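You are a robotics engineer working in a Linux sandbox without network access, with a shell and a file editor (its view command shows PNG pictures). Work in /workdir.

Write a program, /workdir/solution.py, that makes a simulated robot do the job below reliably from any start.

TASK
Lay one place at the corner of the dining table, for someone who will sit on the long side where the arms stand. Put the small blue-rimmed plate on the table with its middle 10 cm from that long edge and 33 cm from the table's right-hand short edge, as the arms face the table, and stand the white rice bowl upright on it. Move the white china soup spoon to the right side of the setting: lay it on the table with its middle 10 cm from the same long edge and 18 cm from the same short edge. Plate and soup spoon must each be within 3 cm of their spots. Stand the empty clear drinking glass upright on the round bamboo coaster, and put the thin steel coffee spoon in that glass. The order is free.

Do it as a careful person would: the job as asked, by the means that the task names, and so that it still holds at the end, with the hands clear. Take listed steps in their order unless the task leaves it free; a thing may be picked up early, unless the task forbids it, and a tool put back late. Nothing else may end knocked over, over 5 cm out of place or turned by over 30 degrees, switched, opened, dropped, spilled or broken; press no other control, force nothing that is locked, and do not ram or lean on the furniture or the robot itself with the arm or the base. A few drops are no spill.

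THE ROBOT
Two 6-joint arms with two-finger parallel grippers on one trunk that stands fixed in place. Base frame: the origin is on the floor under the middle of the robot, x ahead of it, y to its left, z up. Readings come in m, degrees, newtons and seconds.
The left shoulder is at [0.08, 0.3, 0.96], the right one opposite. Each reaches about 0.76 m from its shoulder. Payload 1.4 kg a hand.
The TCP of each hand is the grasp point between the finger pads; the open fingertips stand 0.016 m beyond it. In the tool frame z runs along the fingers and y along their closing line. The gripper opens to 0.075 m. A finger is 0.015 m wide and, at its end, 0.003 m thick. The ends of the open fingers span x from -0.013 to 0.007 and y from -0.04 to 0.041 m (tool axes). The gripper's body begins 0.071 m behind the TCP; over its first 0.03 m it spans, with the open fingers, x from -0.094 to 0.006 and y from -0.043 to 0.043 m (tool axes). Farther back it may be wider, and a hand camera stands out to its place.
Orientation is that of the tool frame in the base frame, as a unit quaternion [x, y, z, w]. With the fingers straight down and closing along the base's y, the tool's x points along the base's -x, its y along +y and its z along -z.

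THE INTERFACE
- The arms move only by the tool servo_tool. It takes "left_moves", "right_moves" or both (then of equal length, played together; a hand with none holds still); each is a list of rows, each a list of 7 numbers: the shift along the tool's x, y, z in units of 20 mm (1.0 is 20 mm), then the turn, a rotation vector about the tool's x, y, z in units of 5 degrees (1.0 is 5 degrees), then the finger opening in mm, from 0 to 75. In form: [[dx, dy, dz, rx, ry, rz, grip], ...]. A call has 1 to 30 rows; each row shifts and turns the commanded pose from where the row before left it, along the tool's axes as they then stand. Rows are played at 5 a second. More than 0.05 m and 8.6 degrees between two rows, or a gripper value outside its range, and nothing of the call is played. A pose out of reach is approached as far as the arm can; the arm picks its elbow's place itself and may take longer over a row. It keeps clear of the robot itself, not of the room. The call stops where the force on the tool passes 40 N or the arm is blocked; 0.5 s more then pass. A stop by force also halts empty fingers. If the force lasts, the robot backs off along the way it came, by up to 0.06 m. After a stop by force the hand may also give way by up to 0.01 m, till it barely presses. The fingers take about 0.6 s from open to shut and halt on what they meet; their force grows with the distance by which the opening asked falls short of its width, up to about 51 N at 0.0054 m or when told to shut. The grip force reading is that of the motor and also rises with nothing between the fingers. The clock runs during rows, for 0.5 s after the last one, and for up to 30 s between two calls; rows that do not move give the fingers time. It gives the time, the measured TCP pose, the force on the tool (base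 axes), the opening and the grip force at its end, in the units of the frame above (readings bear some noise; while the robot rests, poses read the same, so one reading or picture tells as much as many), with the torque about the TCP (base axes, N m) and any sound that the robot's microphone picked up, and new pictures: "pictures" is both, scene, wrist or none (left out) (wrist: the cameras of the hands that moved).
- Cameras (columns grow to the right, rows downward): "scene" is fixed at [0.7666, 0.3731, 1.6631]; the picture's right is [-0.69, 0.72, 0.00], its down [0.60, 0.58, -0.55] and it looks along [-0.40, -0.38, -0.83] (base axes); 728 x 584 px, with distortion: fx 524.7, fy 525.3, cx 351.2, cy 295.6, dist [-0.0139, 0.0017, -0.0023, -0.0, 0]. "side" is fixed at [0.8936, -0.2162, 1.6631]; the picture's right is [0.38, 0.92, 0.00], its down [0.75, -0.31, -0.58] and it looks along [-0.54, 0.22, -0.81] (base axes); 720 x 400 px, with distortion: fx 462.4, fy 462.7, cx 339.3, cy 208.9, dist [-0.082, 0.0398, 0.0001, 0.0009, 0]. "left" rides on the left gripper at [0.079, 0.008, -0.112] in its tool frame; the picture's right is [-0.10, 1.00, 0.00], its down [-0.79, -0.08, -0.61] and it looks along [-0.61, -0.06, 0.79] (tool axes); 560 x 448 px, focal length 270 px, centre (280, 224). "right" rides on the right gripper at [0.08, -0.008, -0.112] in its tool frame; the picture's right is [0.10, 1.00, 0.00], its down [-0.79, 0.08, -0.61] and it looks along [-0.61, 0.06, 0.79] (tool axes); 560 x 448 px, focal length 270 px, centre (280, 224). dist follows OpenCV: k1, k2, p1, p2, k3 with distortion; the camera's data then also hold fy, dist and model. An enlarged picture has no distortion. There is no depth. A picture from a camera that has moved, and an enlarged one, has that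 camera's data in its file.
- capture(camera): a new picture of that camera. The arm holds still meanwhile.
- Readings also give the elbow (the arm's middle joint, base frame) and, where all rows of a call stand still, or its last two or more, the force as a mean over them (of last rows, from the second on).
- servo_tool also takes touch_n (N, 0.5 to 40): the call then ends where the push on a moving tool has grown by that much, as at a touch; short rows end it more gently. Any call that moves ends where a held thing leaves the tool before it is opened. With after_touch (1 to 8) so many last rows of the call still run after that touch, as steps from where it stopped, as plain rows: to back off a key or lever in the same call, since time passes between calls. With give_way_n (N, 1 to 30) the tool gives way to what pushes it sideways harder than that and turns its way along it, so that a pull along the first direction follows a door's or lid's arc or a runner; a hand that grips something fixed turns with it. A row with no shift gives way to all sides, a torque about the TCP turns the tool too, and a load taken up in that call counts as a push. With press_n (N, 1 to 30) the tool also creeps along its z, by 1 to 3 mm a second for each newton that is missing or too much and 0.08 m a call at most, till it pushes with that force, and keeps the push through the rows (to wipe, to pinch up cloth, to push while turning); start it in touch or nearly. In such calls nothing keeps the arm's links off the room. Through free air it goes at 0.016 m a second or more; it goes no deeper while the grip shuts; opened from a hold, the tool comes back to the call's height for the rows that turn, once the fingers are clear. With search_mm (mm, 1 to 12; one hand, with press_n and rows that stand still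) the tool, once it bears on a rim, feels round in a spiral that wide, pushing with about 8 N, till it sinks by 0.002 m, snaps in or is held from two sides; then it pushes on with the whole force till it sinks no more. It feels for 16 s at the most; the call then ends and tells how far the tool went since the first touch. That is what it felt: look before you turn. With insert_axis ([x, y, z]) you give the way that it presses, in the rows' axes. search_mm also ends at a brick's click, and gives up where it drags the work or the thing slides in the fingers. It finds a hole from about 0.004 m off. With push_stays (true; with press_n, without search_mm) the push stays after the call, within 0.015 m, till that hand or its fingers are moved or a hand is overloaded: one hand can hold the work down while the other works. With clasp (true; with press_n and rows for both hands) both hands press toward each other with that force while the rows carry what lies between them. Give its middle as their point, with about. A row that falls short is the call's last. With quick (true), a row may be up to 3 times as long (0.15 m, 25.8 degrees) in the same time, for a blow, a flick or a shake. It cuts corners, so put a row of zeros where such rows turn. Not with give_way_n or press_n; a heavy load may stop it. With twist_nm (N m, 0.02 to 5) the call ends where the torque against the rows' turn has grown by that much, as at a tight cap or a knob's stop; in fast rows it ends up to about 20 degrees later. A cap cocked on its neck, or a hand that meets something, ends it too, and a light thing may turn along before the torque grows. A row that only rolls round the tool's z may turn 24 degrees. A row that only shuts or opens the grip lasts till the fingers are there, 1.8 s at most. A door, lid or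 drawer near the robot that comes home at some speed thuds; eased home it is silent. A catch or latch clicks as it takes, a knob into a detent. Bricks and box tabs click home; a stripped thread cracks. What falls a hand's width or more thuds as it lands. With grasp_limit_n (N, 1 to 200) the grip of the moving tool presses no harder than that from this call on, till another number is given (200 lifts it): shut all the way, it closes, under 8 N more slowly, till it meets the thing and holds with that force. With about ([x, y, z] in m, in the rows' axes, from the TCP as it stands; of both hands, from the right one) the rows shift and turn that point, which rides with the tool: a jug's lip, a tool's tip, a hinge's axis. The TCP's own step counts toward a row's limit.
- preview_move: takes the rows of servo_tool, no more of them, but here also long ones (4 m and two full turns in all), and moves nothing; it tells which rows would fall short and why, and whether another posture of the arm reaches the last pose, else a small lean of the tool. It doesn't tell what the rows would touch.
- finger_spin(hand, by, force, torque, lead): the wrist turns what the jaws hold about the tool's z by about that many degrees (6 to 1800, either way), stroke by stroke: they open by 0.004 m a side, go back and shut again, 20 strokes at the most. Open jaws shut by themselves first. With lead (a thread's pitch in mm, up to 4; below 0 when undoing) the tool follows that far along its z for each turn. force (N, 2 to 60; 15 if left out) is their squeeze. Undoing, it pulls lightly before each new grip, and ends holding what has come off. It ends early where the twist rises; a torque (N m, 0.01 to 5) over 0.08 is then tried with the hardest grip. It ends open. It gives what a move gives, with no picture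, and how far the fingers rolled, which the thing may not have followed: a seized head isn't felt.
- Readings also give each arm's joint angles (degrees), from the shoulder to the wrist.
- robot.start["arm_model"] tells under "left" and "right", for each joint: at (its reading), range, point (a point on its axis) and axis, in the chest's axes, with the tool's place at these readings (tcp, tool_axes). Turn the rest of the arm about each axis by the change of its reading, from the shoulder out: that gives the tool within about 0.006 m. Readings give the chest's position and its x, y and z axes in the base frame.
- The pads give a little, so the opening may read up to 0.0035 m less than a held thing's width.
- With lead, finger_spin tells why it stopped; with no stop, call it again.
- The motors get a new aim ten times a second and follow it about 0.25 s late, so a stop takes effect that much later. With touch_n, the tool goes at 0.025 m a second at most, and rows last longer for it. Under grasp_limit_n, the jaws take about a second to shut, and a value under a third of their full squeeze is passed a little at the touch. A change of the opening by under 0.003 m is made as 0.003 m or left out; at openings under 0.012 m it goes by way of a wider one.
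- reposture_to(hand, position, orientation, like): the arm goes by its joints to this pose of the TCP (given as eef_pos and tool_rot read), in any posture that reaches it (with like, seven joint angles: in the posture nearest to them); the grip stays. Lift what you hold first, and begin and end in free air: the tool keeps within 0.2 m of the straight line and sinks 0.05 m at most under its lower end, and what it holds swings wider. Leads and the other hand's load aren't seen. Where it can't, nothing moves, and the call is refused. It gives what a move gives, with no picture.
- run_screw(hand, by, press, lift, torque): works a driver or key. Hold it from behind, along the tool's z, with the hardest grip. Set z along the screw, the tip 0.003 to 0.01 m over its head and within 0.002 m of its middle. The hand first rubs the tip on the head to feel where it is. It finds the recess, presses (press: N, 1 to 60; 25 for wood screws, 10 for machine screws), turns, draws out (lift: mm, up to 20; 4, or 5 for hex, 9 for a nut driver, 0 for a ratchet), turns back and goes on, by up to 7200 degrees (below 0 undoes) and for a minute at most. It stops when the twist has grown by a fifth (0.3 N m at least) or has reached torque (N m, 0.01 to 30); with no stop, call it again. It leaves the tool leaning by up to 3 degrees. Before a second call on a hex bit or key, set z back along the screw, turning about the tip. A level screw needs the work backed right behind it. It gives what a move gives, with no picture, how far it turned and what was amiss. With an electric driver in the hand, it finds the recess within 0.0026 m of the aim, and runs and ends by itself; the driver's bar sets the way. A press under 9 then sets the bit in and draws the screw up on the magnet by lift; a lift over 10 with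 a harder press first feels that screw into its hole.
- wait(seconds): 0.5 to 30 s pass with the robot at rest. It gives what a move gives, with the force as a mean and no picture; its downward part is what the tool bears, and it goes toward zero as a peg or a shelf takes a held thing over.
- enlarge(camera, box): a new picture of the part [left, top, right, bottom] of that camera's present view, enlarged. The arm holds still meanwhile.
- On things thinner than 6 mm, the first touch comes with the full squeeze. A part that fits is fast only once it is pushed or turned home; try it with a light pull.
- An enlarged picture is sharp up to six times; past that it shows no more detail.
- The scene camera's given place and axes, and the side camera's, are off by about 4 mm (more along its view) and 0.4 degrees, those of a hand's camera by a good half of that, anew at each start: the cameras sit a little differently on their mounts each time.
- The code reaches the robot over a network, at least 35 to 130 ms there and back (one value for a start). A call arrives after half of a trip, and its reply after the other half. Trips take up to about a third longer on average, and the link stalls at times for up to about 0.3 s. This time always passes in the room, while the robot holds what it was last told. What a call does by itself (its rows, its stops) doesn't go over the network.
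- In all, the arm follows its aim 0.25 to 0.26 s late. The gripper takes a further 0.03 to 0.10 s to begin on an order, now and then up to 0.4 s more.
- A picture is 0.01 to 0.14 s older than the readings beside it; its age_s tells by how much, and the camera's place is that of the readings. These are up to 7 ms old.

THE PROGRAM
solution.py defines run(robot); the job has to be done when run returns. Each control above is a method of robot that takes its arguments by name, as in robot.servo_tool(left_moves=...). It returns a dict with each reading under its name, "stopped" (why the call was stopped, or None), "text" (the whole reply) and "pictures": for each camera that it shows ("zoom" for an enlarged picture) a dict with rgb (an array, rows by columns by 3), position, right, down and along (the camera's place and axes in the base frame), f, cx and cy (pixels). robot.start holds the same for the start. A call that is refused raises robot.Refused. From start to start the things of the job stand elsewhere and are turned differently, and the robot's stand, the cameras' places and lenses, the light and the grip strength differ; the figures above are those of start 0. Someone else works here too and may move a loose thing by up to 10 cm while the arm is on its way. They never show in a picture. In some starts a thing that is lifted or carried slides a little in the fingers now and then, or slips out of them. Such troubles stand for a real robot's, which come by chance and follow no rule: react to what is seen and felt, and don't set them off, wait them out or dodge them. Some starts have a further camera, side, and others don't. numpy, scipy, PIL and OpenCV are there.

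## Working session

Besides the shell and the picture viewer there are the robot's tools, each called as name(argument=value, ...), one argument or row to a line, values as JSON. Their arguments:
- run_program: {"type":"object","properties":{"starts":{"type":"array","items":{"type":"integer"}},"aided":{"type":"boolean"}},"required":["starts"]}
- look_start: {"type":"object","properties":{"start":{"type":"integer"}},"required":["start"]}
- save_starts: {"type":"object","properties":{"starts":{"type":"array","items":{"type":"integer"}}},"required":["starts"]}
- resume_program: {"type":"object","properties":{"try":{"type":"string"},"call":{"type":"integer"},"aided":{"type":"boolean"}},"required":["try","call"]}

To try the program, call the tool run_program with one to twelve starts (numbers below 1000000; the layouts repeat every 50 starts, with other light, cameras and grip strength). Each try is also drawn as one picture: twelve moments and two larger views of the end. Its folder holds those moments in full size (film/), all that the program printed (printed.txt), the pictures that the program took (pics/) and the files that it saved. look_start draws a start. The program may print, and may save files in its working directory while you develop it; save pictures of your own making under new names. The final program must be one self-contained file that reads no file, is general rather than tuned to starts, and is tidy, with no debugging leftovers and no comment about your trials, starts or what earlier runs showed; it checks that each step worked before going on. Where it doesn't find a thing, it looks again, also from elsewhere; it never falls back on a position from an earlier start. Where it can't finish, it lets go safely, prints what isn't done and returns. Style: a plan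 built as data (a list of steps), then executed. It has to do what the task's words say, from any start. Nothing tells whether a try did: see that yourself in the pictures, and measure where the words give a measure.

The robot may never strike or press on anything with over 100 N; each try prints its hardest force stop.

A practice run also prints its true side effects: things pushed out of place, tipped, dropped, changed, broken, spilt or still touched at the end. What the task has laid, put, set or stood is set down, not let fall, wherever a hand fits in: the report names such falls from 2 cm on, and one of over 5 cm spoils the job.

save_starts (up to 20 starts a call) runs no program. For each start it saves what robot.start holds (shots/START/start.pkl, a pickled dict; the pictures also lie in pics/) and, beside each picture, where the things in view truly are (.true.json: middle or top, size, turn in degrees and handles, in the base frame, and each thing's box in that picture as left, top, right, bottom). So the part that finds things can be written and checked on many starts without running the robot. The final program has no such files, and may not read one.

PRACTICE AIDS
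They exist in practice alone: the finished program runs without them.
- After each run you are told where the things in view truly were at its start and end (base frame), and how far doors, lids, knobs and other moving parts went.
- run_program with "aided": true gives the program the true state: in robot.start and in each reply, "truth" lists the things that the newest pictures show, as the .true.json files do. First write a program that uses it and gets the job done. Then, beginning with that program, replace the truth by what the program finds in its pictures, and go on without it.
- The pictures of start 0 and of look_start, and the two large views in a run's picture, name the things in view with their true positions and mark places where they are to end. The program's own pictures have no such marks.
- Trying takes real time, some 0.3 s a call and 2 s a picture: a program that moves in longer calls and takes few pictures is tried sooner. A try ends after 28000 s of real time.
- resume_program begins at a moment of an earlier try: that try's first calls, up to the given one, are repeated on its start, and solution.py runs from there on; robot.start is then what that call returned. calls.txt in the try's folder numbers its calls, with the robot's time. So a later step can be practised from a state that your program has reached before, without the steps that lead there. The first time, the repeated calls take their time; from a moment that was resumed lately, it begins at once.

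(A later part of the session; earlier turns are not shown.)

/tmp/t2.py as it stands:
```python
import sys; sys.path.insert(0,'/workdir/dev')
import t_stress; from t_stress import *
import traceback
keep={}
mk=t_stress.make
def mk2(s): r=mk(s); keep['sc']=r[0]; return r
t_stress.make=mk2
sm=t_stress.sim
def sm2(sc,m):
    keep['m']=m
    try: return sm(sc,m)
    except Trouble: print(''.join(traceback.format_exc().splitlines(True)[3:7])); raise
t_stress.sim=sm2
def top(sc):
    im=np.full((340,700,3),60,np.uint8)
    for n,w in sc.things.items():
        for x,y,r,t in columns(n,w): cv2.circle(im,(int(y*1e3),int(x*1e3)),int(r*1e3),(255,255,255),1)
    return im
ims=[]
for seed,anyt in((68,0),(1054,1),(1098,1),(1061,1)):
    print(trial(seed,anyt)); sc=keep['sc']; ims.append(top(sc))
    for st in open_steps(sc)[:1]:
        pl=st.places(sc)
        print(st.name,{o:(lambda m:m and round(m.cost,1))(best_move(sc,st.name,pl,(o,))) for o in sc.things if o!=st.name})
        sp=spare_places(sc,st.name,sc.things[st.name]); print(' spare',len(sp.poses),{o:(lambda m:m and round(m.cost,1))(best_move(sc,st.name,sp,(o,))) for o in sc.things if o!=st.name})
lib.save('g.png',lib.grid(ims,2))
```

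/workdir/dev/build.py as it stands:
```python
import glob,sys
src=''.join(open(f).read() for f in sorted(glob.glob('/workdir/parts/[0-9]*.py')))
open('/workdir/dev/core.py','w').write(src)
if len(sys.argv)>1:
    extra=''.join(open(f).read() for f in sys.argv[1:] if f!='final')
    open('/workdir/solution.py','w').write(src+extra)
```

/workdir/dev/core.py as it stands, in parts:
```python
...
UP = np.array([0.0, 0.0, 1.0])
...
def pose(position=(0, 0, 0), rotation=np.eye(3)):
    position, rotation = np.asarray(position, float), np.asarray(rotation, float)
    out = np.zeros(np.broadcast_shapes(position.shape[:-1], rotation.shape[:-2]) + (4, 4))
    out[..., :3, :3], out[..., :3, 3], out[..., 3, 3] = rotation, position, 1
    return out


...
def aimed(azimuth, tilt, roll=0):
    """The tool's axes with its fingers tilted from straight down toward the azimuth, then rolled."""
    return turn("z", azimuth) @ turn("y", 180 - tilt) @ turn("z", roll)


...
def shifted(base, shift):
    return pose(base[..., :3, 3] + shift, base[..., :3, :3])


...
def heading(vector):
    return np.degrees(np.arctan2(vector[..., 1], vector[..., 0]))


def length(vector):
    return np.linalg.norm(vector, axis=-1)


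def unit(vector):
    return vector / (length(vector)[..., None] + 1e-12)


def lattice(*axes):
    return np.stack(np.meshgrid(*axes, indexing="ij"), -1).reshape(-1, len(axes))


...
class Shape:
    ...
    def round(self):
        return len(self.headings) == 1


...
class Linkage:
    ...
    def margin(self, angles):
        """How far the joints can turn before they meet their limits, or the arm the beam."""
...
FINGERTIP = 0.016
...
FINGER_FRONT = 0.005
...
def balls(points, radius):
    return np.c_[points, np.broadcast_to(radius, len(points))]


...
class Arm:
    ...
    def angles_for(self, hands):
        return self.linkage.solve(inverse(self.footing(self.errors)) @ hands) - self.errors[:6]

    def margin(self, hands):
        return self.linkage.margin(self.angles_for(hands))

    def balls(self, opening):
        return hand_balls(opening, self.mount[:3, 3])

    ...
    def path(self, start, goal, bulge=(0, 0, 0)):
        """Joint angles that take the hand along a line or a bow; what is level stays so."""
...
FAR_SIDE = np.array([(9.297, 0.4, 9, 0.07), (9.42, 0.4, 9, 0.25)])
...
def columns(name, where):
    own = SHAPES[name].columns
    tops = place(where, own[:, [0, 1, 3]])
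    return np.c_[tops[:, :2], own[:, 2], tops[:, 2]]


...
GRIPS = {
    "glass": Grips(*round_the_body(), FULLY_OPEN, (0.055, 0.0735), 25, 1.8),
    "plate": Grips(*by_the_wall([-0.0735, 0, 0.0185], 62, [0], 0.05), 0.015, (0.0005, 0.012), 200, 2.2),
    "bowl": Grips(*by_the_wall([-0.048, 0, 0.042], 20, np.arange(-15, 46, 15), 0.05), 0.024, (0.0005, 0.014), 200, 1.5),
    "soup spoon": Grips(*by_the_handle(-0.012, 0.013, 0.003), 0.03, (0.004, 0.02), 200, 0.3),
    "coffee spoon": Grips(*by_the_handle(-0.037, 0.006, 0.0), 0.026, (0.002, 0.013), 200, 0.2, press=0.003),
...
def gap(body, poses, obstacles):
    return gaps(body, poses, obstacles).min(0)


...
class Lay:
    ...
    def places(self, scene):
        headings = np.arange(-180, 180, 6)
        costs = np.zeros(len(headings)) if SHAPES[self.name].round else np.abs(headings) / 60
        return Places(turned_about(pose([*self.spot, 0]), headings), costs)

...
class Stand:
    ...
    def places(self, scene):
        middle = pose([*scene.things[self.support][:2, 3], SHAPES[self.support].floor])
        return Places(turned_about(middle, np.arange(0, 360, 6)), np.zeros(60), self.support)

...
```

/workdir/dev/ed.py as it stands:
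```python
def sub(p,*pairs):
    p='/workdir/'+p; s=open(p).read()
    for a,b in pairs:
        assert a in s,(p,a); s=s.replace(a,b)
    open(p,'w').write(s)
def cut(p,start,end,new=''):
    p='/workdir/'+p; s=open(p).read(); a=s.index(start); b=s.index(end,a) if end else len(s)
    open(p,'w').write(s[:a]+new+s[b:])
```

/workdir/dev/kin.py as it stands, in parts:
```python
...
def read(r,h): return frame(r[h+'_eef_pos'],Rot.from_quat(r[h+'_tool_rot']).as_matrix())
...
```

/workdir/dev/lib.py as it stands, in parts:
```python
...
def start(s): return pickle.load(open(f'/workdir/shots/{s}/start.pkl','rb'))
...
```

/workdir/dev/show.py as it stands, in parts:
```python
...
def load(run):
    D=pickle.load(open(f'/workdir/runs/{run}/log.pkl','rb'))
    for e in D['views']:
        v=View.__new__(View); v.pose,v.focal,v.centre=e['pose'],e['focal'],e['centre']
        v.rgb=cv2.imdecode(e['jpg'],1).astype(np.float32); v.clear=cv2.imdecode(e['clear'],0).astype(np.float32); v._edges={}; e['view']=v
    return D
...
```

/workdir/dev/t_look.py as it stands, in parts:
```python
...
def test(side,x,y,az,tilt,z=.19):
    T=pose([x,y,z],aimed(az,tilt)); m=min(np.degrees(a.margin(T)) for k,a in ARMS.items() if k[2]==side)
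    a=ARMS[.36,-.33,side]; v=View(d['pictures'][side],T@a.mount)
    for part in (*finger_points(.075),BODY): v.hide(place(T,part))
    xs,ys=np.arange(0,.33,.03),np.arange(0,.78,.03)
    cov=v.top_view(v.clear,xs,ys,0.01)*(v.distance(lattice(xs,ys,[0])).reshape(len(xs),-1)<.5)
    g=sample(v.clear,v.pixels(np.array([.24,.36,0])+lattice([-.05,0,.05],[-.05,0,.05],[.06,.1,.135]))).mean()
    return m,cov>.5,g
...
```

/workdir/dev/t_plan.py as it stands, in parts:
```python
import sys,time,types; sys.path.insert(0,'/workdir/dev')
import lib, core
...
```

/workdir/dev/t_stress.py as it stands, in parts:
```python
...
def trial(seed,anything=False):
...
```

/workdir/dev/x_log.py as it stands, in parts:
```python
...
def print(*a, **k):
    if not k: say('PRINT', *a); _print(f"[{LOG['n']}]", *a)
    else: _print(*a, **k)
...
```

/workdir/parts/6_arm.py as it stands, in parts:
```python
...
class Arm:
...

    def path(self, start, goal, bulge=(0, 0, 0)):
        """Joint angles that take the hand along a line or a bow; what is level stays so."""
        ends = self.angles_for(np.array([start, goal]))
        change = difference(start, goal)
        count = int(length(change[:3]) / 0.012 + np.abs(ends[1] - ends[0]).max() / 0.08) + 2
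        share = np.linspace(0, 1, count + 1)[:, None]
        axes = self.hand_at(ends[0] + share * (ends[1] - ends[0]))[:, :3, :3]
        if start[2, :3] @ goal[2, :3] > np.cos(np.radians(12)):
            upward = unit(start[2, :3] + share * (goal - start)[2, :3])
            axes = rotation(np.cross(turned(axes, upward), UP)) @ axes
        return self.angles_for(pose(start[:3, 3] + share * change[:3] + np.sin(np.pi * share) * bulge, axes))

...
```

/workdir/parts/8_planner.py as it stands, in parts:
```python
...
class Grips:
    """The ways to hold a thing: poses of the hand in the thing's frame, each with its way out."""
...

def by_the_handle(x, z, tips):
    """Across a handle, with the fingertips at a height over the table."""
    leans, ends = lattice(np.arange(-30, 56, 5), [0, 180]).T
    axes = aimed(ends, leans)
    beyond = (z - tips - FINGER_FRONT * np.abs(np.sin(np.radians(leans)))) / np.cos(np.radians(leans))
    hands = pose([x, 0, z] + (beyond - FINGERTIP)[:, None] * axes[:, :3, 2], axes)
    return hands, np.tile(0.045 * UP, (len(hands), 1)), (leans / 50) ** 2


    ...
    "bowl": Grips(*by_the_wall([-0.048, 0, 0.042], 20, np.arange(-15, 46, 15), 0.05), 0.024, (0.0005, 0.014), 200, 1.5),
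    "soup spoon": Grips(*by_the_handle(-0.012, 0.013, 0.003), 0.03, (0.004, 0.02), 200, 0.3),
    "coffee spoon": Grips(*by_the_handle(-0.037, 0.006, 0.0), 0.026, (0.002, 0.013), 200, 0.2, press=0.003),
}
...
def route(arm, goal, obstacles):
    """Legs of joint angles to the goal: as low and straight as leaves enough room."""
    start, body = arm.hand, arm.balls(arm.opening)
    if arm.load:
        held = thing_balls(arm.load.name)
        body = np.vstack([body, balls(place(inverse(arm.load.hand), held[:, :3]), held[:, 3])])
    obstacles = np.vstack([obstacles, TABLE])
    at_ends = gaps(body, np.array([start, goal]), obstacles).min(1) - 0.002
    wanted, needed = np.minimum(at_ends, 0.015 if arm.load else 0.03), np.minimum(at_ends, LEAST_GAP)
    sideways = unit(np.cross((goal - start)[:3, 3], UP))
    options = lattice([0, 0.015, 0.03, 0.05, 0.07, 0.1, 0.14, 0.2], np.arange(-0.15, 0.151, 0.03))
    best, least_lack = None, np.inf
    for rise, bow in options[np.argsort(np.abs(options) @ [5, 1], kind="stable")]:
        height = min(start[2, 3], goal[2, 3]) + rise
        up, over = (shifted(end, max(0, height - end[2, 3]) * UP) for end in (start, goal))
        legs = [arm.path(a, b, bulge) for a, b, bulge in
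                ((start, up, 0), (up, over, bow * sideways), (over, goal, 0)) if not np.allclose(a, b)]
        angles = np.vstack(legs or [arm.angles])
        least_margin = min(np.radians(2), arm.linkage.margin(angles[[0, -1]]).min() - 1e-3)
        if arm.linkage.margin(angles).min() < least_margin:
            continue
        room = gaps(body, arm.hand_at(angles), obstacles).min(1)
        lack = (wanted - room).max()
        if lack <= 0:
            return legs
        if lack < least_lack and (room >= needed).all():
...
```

View /workdir/view/g.png

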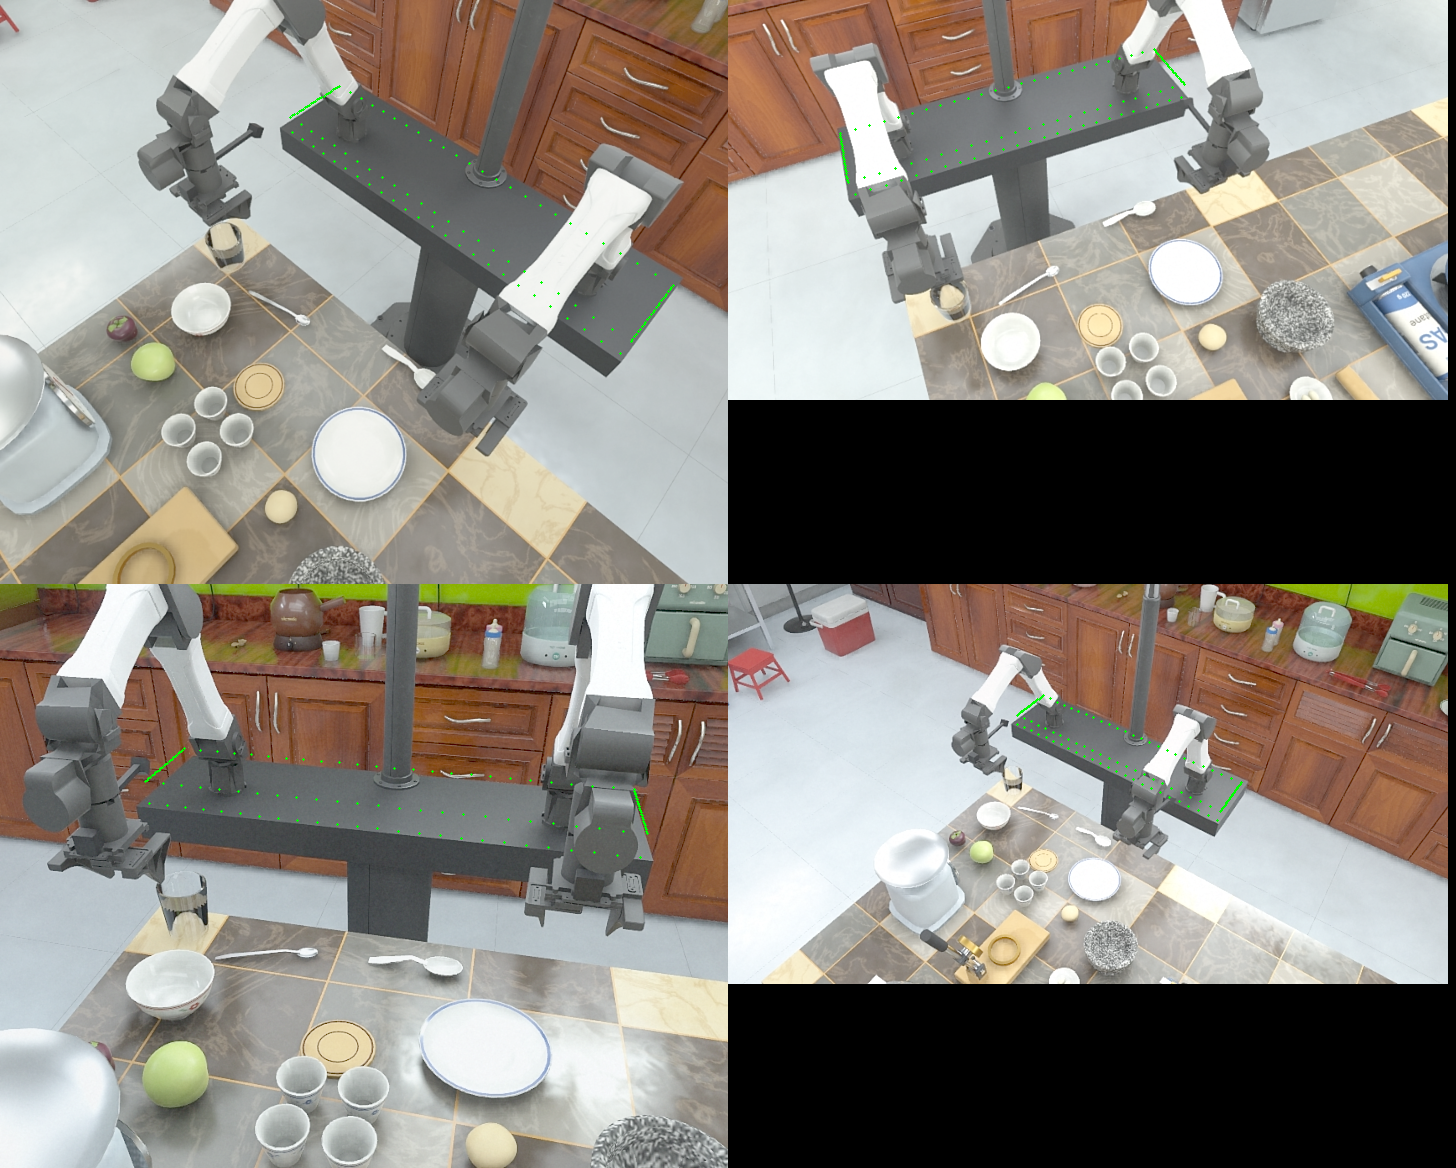

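```bash
cd /workdir && cat > /tmp/t3.py <<'E'
exec(open('/tmp/t2.py').read().split('ims=[]')[0])
for seed,anyt,name in((68,0,'coffee spoon'),(1054,1,'soup spoon')):
    trial(seed,anyt); sc=keep['sc']; print({n:(np.round(w[:2,3]*1e3),round(heading(w[:3,0]))) for n,w in sc.things.items()})
    g=GRIPS[name]; H=sc.things[name]@g.hands
    for a in sc.arms:
        m=np.degrees(a.margin(H)); print(a.side,np.round(m[::3]))
    body=sc.arms[0].balls(g.opening)
    for o in sc.things:
        if o!=name: print(o,np.round(gap(body,H,columns(o,sc.things[o]))*1e3)[::3])
    print('far',np.round(gap(body,H,FAR_SIDE)*1e3)[::3])
trial(1061,1); sc=keep['sc']; m=keep['m']; a=m.arm; print(m.cost,m.source[:3,3],heading(m.source[:3,0]),{n:np.round(w[:2,3]*1e3) for n,w in sc.things.items()})
goal=shifted(m.target@a.load.hand,m.places.drop*UP); print(np.degrees(a.angles),np.degrees(a.angles_for(goal)),goal[:3,3])
for rise in (0,.1,.2):
    up=shifted(a.hand,rise*UP); P=np.vstack([a.path(a.hand,up),a.path(up,shifted(goal,max(0,up[2,3]-goal[2,3])*UP))]); print(rise,np.round(np.degrees(a.linkage.margin(P))))
E
python /tmp/t3.py 2>&1 | cut -c1-260 | grep -v "^ *[~^]\|File\|travel("
```

```text
{'coaster': (array([240., 360.]), 0), 'plate': (array([180., 517.]), -88), 'bowl': (array([224., 174.]), 0), 'glass': (array([240., 360.]), 36), 'coffee spoon': (array([155., 352.]), 140), 'soup spoon': (array([100., 180.]), 0)}
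left [-53. -12. -52. -12. -53. -12. -53.  14. -55.  52. -56.  68.]
right [-12. -12. -12. -12. -12. -12. -12. -12. -12. -12. -14.  -1.]
coaster [ 1. -1.  1. -1.  0.  1.  0.  1.  0.  1.  0.  1.]
plate [20. 93. 28. 86. 43. 70. 55. 51. 66. 36. 79. 35.]
bowl [76. -5. 67.  8. 50. 23. 26. 39. 10. 58. 11. 82.]
glass [ 12. -12.   6.  -8.  -7.  -2. -12.  -5.  -7.  -6.  -7.   1.]
soup spoon [115.  74. 105.  74.  92.  79.  82.  82.  76.  90.  74. 100.]
far [ 92.  -5.  63.   5.  37.  25.  16.  43.  -0.  64. -10.  86.]
{'coaster': (array([240., 360.]), 0), 'soup spoon': (array([174., 393.]), 90), 'glass': (array([240., 360.]), -36), 'coffee spoon': (array([257., 370.]), -150), 'plate': (array([100., 330.]), 66), 'bowl': (array([100., 330.]), 42)}
left [  3. -11.   1. -11.  -3. -11. -11.  32. -15.  50. -24.  44.]
right [-14.   4. -11.   1. -11.  -4.  27. -11.  46. -20.  50. -31.]
coaster [3. 2. 3. 2. 3. 4. 3. 3. 4. 3. 4. 4.]
glass [14. -9.  6. -5. -4.  1. -9. -1. -4. -4. -5.  2.]
coffee spoon [30. 21. 29. 19. 24. 20. 21. 22. 17. 25. 15. 28.]
plate [-10. -12.  -9. -11.  -9. -11.  -8.  -9.  -8. -10. -10. -11.]
bowl [ 15. -13.  15. -14.   4. -10.  -1.  -4.  -7.   2. -16.  12.]
far [80. 81. 80. 80. 80. 80. 80. 80. 80. 80. 80. 80.]
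    for leg in route(arm, goal, obstacles):

1.4997012441481843 [0.09 0.31 0.  ] 135.9281699904822 {'coaster': array([240., 360.]), 'plate': array([217., 554.]), 'bowl': array([215., 143.]), 'soup spoon': array([ 60., 539.]), 'glass': array([240., 360.])}
[ 34.72  64.82  47.13  63.47  99.59 -98.78] [20.88 60.56 55.57 62.72 79.91 83.23] [0.07 0.28 0.04]
0 [ 19.  19.  19.  19.  17.  11.   4. -12. -12. -12. -12. -12. -12. -12. -12. -12. -12. -12. -12. -12. -12. -12. -12. -12. -12. -12. -12. -12. -12. -12. -12. -12. -12. -12. -12. -12. -12. -12. -12.
 -12. -12. -12. -12. -12.   5.  14.  19.  22.  25.]
0.1 [ 19.  19.  19.  19.  18.  17.  16.  15.  13.  12.  10.   8.   6.   3.  -1.  -6. -12. -12. -12. -12. -12. -12. -12. -12. -12. -12. -12. -12. -12. -12. -12. -12. -12. -12. -12. -12. -12. -12. -12.
 -12. -12. -12. -12. -12. -12. -12. -12. -12. -12. -12. -12. -12. -12. -12. -12. -12. -12. -12. -12. -12. -12. -12.  -3.   3.]
0.2 [ 19.  19.  19.  18.  17.  15.  13.  11.   9.   6.   3.  -2. -12. -12. -12. -12. -12. -12. -12. -12. -12. -12. -12. -12. -12. -12. -13. -13. -14. -14. -15. -15. -15. -16. -16. -17. -17. -18. -18.
 -18. -19. -19. -19. -20. -20. -20. -20. -21. -21. -21. -21. -21. -21. -21. -21. -21. -21. -21. -21. -21. -20. -20. -20. -20. -20. -19. -19. -19. -18. -18. -18. -17. -17.]
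```

```bash
cd /workdir && python dev/rep.py 009 010 | grep -v "^     " | grep -v "start16" | sed 's/ n[0-9]//g' | cut -c1-260
```

```text
009_start3 gl l w69 in(-2 0 -0) t0 end(-5 0) | co l w6 in(1 2 2) t78 end(14 -2) | so r w10 in(-1 0 -3) t1 end(0 1) | pl r w3 in(1 -2 1) t4 end(1 -3) | bo r w2 in(-2 5 1) t4 end(-3 3)
009_start4 gl r w69 in(-1 2 0) t0 end(-3 2) | co r w6 in(-2 -1 0) t77 end(12 -4) | so r w11 in(3 1 4) t0 end(-4 0) | pl l w3 in(0 3 1) t4 end(-2 5) | bo r w3 in(1 -6 -2) t2 end(1 -4)
009_start5 gl r w67 in(0 -1 1) t1 end(-3 -4) | co r w6 in(-1 1 1) t78 end(14 5) | so r w11 in(1 1 1) t0 end(-2 1) | pl l w3 in(-1 2 2) t5 end(-3 -2) | bo r w7 in(1 4 1) t4 end(-5 0)
009_start6 gl l w67 in(-1 -0 0) t0 end(-2 -2) | co l w6 in(-2 -0 0) t78 end(12 -2) | so r w11 in(-0 2 1) t1 end(-0 1) | pl l w4 in(-0 5 1) t2 end(-2 5) | bo r w4 in(-1 3 -1) t3 end(-1 1)
009_start7 gl l w68 in(-2 1 -0) t2 end(-5 2) | co r w6 in(-0 1 -1) t78 end(12 6) | so l w11 in(-1 2 0) t1 end(-1 2) | pl r w2 in(1 5 1) t2 end(-1 6) | bo r w8 in(1 7 -1) t2 end(1 7)
009_start8 gl l w67 in(-3 -1 -0) t0 end(-11 2) | gl r w69 in(-1 3 -1) t1 end(-4 1) | co r w6 in(-1 0 -1) t78 end(12 -2) | so r w11 in(1 1 1) t0 end(-3 -0) | pl l w4 in(-2 1 2) t3 end(-8 2) | bo r w7 in(-1 4 0) t4 end(-6 3)
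010_start9 gl l w68 in(-3 -2 -2) t0 end(-4 -4) | co r w6 in(-1 2 0) t83 end(19 6) | so r w11 in(-1 1 -2) t0 end(-0 -0) | pl r w3 in(1 0 0) t3 end(3 -1) | bo r w4 in(-1 5 2) t5 end(2 2)
010_start10 gl l w68 in(-2 -1 -2) t1 end(-1 -4) | co r w6 in(1 -0 -0) t0 end(2 1) | co r w6 in(-0 -0 0) t78 end(13 -1) | so r w11 in(-0 1 -1) t0 end(-2 0) | pl r w3 in(1 1 1) t2 end(1 1) | bo r w7 in(-0 3 -1) t3 end(1 1)
010_start11 gl r w68 in(-1 -0 -0) t0 end(1 0) | co r w6 in(-0 -2 1) t78 end(11 -5) | so r w12 in(2 1 -1) t1 end(3 2) | pl r w3 in(2 1 -0) t6 end(2 4) | bo r w7 in(-2 -3 0) t3 end(-5 -4)
010_start12 gl l w69 in(-2 0 -1) t1 end(-3 1) | co l w6 in(-1 2 2) t77 end(13 -4) | so r w11 in(0 1 1) t3 end(3 3) | pl r w3 in(0 -2 1) t4 end(3 -2) | bo r w7 in(1 -5 1) t3 end(2 -3)
010_start13 gl r w69 in(-5 0 -1) t1 end(-6 -3) | co r w6 in(1 -1 1) t0 end(1 -1) | co r w6 in(-1 1 0) t77 end(13 -0) | so r w11 in(2 1 1) t0 end(2 1) | pl l w4 in(-3 3 1) t3 end(-2 5) | bo r w5 in(1 -4 -1) t4 end(2 0)
010_start14 gl r w68 in(-2 1 1) t0 end(-1 -4) | co r w6 in(0 -1 2) t0 end(2 -7) | co r w6 in(-1 2 2) t78 end(13 6) | so r w11 in(2 1 -1) t1 end(6 4) | pl l w3 in(-2 3 0) t3 end(-4 2) | bo r w6 in(-1 2 1) t3 end(1 1)
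010_start15 gl r w67 in(-3 -1 1) t0 end(-1 -3) | co r w6 in(1 1 1) t78 end(0 0)
010_start17 gl r w69 in(-2 1 -1) t1 end(-0 2) | co r w6 in(-0 -0 0) t78 end(12 7) | so r w11 in(2 1 -1) t1 end(2 0) | pl l w4 in(-0 2 -1) t3 end(1 2) | bo r w4 in(0 -4 -1) t3 end(3 -3)
010_start18 gl r w68 in(1 -1 2) t1 end(-0 -1) | co r w6 in(-2 -1 2) t0 end(-3 -2) | co r w6 in(-1 1 0) t77 end(14 4) | so r w11 in(1 0 -2) t1 end(2 0) | pl l w3 in(-3 -3 1) t3 end(-2 2) | bo r w7 in(-2 1 2) t4 end(0 -1)
010_start19 gl l w68 in(-2 -0 -2) t0 end(-1 0) | co r w6 in(-0 1 -1) t78 end(13 3) | so r w11 in(-1 2 -1) t0 end(2 3) | pl l w3 in(-1 4 3) t4 end(2 5) | bo r w7 in(1 -1 -2) t5 end(5 2)
010_start20 gl l w69 in(-4 1 -8) t0 end(-2 1) | co l w6 in(-1 1 0) t78 end(13 -4) | so r w11 in(0 1 -1) t0 end(0 -2) | pl l w4 in(2 -2 1) t3 end(1 -1) | bo r w2 in(2 5 -1) t4 end(8 2)
```

```bash
cd /workdir && cat > /tmp/e2.py <<'E'
import sys; sys.path.insert(0,'/workdir/dev')
from ed import *
sub('parts/6_arm.py',
('''    def path(self, start, goal, bulge=(0, 0, 0)):''','''    def path(self, start, goal, bulge=np.zeros(3)):'''),
('''        count = int(length(change[:3]) / 0.012 + np.abs(ends[1] - ends[0]).max() / 0.08) + 2
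        share = np.linspace(0, 1, count + 1)[:, None]
''','''        count = int((length(change[:3]) + 2 * length(bulge)) / 0.009 + np.abs(ends[1] - ends[0]).max() / 0.06) + 2
        phase = np.linspace(0, np.pi, count + 1)[:, None]
        share = (1 - np.cos(phase)) / 2
'''),
("np.sin(np.pi * share) * bulge","np.sin(phase) * bulge"))
sub('parts/8_planner.py',
('''    sideways = unit(np.cross((goal - start)[:3, 3], UP))
    options = lattice([0, 0.015, 0.03, 0.05, 0.07, 0.1, 0.14, 0.2], np.arange(-0.15, 0.151, 0.03))
''','''    sideways, inward = unit(np.cross((goal - start)[:3, 3], UP)), unit((arm.base - start[:3, 3]) * [1, 1, 0])
    options = lattice([0, 0.015, 0.03, 0.05, 0.07, 0.1, 0.14, 0.2], np.arange(-0.15, 0.151, 0.03), [0, 0.07])
'''),
("for rise, bow in options[np.argsort(np.abs(options) @ [5, 1], kind=\"stable\")]:","for rise, bow, pull in options[np.argsort(np.abs(options) @ [5, 1, 2], kind=\"stable\")]:"),
('''        legs = [arm.path(a, b, bulge) for a, b, bulge in
                ((start, up, 0), (up, over, bow * sideways), (over, goal, 0)) if not np.allclose(a, b)]
''','''        legs = [arm.path(*leg) for leg in ((start, up), (up, over, bow * sideways + pull * inward), (over, goal))
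                if not np.allclose(*leg[:2])]
'''),
('''def by_the_handle(x, z, tips):
    """Across a handle, with the fingertips at a height over the table."""
    leans, ends = lattice(np.arange(-30, 56, 5), [0, 180]).T
    axes = aimed(ends, leans)
    beyond = (z - tips - FINGER_FRONT * np.abs(np.sin(np.radians(leans)))) / np.cos(np.radians(leans))
    hands = pose([x, 0, z] + (beyond - FINGERTIP)[:, None] * axes[:, :3, 2], axes)
    return hands, np.tile(0.045 * UP, (len(hands), 1)), (leans / 50) ** 2
''','''def by_the_handle(points, tips):
    """Across a handle, at the first of the points if possible, with the fingertips at a height over the table."""
    choices, leans, ends = lattice(np.arange(len(points)), np.arange(-30, 56, 5), [0, 180]).T
    points, axes = np.array(points)[choices], aimed(ends, leans)
    beyond = (points[:, 2] - tips - FINGER_FRONT * np.abs(np.sin(np.radians(leans)))) / np.cos(np.radians(leans))
    hands = pose(points + (beyond - FINGERTIP)[:, None] * axes[:, :3, 2], axes)
    return hands, np.tile(0.045 * UP, (len(hands), 1)), (leans / 50) ** 2 + 2 * choices
'''),
('''Grips(*by_the_handle(-0.012, 0.013, 0.003), 0.03,''','''Grips(*by_the_handle([(-0.012, 0, 0.013), (-0.04, 0, 0.006)], 0.003), 0.03,'''),
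('''Grips(*by_the_handle(-0.037, 0.006, 0.0), 0.026, (0.002, 0.013), 200, 0.2, press=0.003)''','''Grips(*by_the_handle([(-0.037, 0, 0.006), (0.01, 0, 0.008)], 0), 0.026, (0.001, 0.013), 200, 0.2, 0.003)'''))
E
python /tmp/e2.py; python dev/build.py; export OMP_NUM_THREADS=1 OPENBLAS_NUM_THREADS=1; (python dev/t_plan.py 1 4 22 23 37 5 35 > /tmp/s1.txt & python dev/t_stress.py 68 1 >/tmp/s2.txt;  python dev/t_stress.py 1061 1 a >>/tmp/s2.txt; python dev/t_stress.py 1054 1 a >>/tmp/s2.txt; wait); cat /tmp/s1.txt /tmp/s2.txt | cut -c1-200
```

```text
 1 | glass r 0.1 t50 z3 | coffee r 0.3 t5 z21 | soup s r 0.5 t25 z3 h12 | plate l 1.0 t62 z2 | bowl r 1.5 t20 z4  1s
 4 | glass r 0.1 t50 z3 | coffee r 0.3 t0 z21 | soup s r 0.5 t25 z2 h12 | plate l 0.9 t62 z3 | bowl r 1.5 t20 z4  1s
22 | glass r 0.1 t50 z3 | coffee r 0.6 t15 z20 | soup s r 0.5 t15 z3 h24 | plate l 1.1 t62 z3 | bowl r 1.5 t20 z4  1s
23 | glass r 0.1 t50 z3 | coffee l 1.5 t20 z21 | soup s r 0.8 t30 z3 h18 | plate l 1.3 t62 z3 | bowl r 1.5 t20 z4  1s
37 | glass r 0.6 t55 z3 | coffee r 2.5 t25 z21 | soup s r 1.5 t40 z2 h42 | plate r 0.9 t62 z3 | bowl r 1.5 t20 z4  1s
 5 | glass r 0.1 t50 z3 | coffee r 2.0 t30 z21 | soup s r 1.1 t40 z2 h12 | plate l 0.9 t62 z3 | bowl r 1.5 t20 z4  1s
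35 | glass r 0.1 t50 z3 | coffee r 0.3 t0 z21 | soup s r 0.3 t10 z2 h12 | plate l 0.9 t62 z3 | bowl r 1.5 t20 z4  1s
68 [ 0.36 -0.33] gla.r0.1z3 cof.l1.7z3 [coffee spoon ->155,352] cof.l4.2z2 cof.r0.3z21 sou.r0.6z3 pla.l1.2z2 bow.r1.5z4 
worst cost pct [4.2 4.2 4.2] rounds [0 0 0 0 0 0 0 0 1]
1061 [ 0.41 -0.33] gla.r0.1z3 cof.r1.5z2 [coffee spoon ->135,268] cof.l1.7z2 cof.r0.3z21 sou.l2.9z2 pla.l1.0z2 bow.r1.5z4 
worst cost pct [2.95 2.95 2.95] rounds [0 0 0 0 0 0 0 0 1]
1054 [ 0.31 -0.38] gla.l0.1z3 cof.r1.4z3 [soup spoon ->174,393] cof.r0.3z21 pla.r3.9z4 bow.r1.5z4  OPEN ['soup spoon']
worst cost pct [9. 9. 9.] rounds [0 0 0 0 0 0 1]
```

```bash
cd /workdir
python dev/build.py dev/x_log.py; du -sh runs; df -h . | tail -1
```

```text
1.8G	runs
/dev/vda        252G  3.6G   78G   5% /
```

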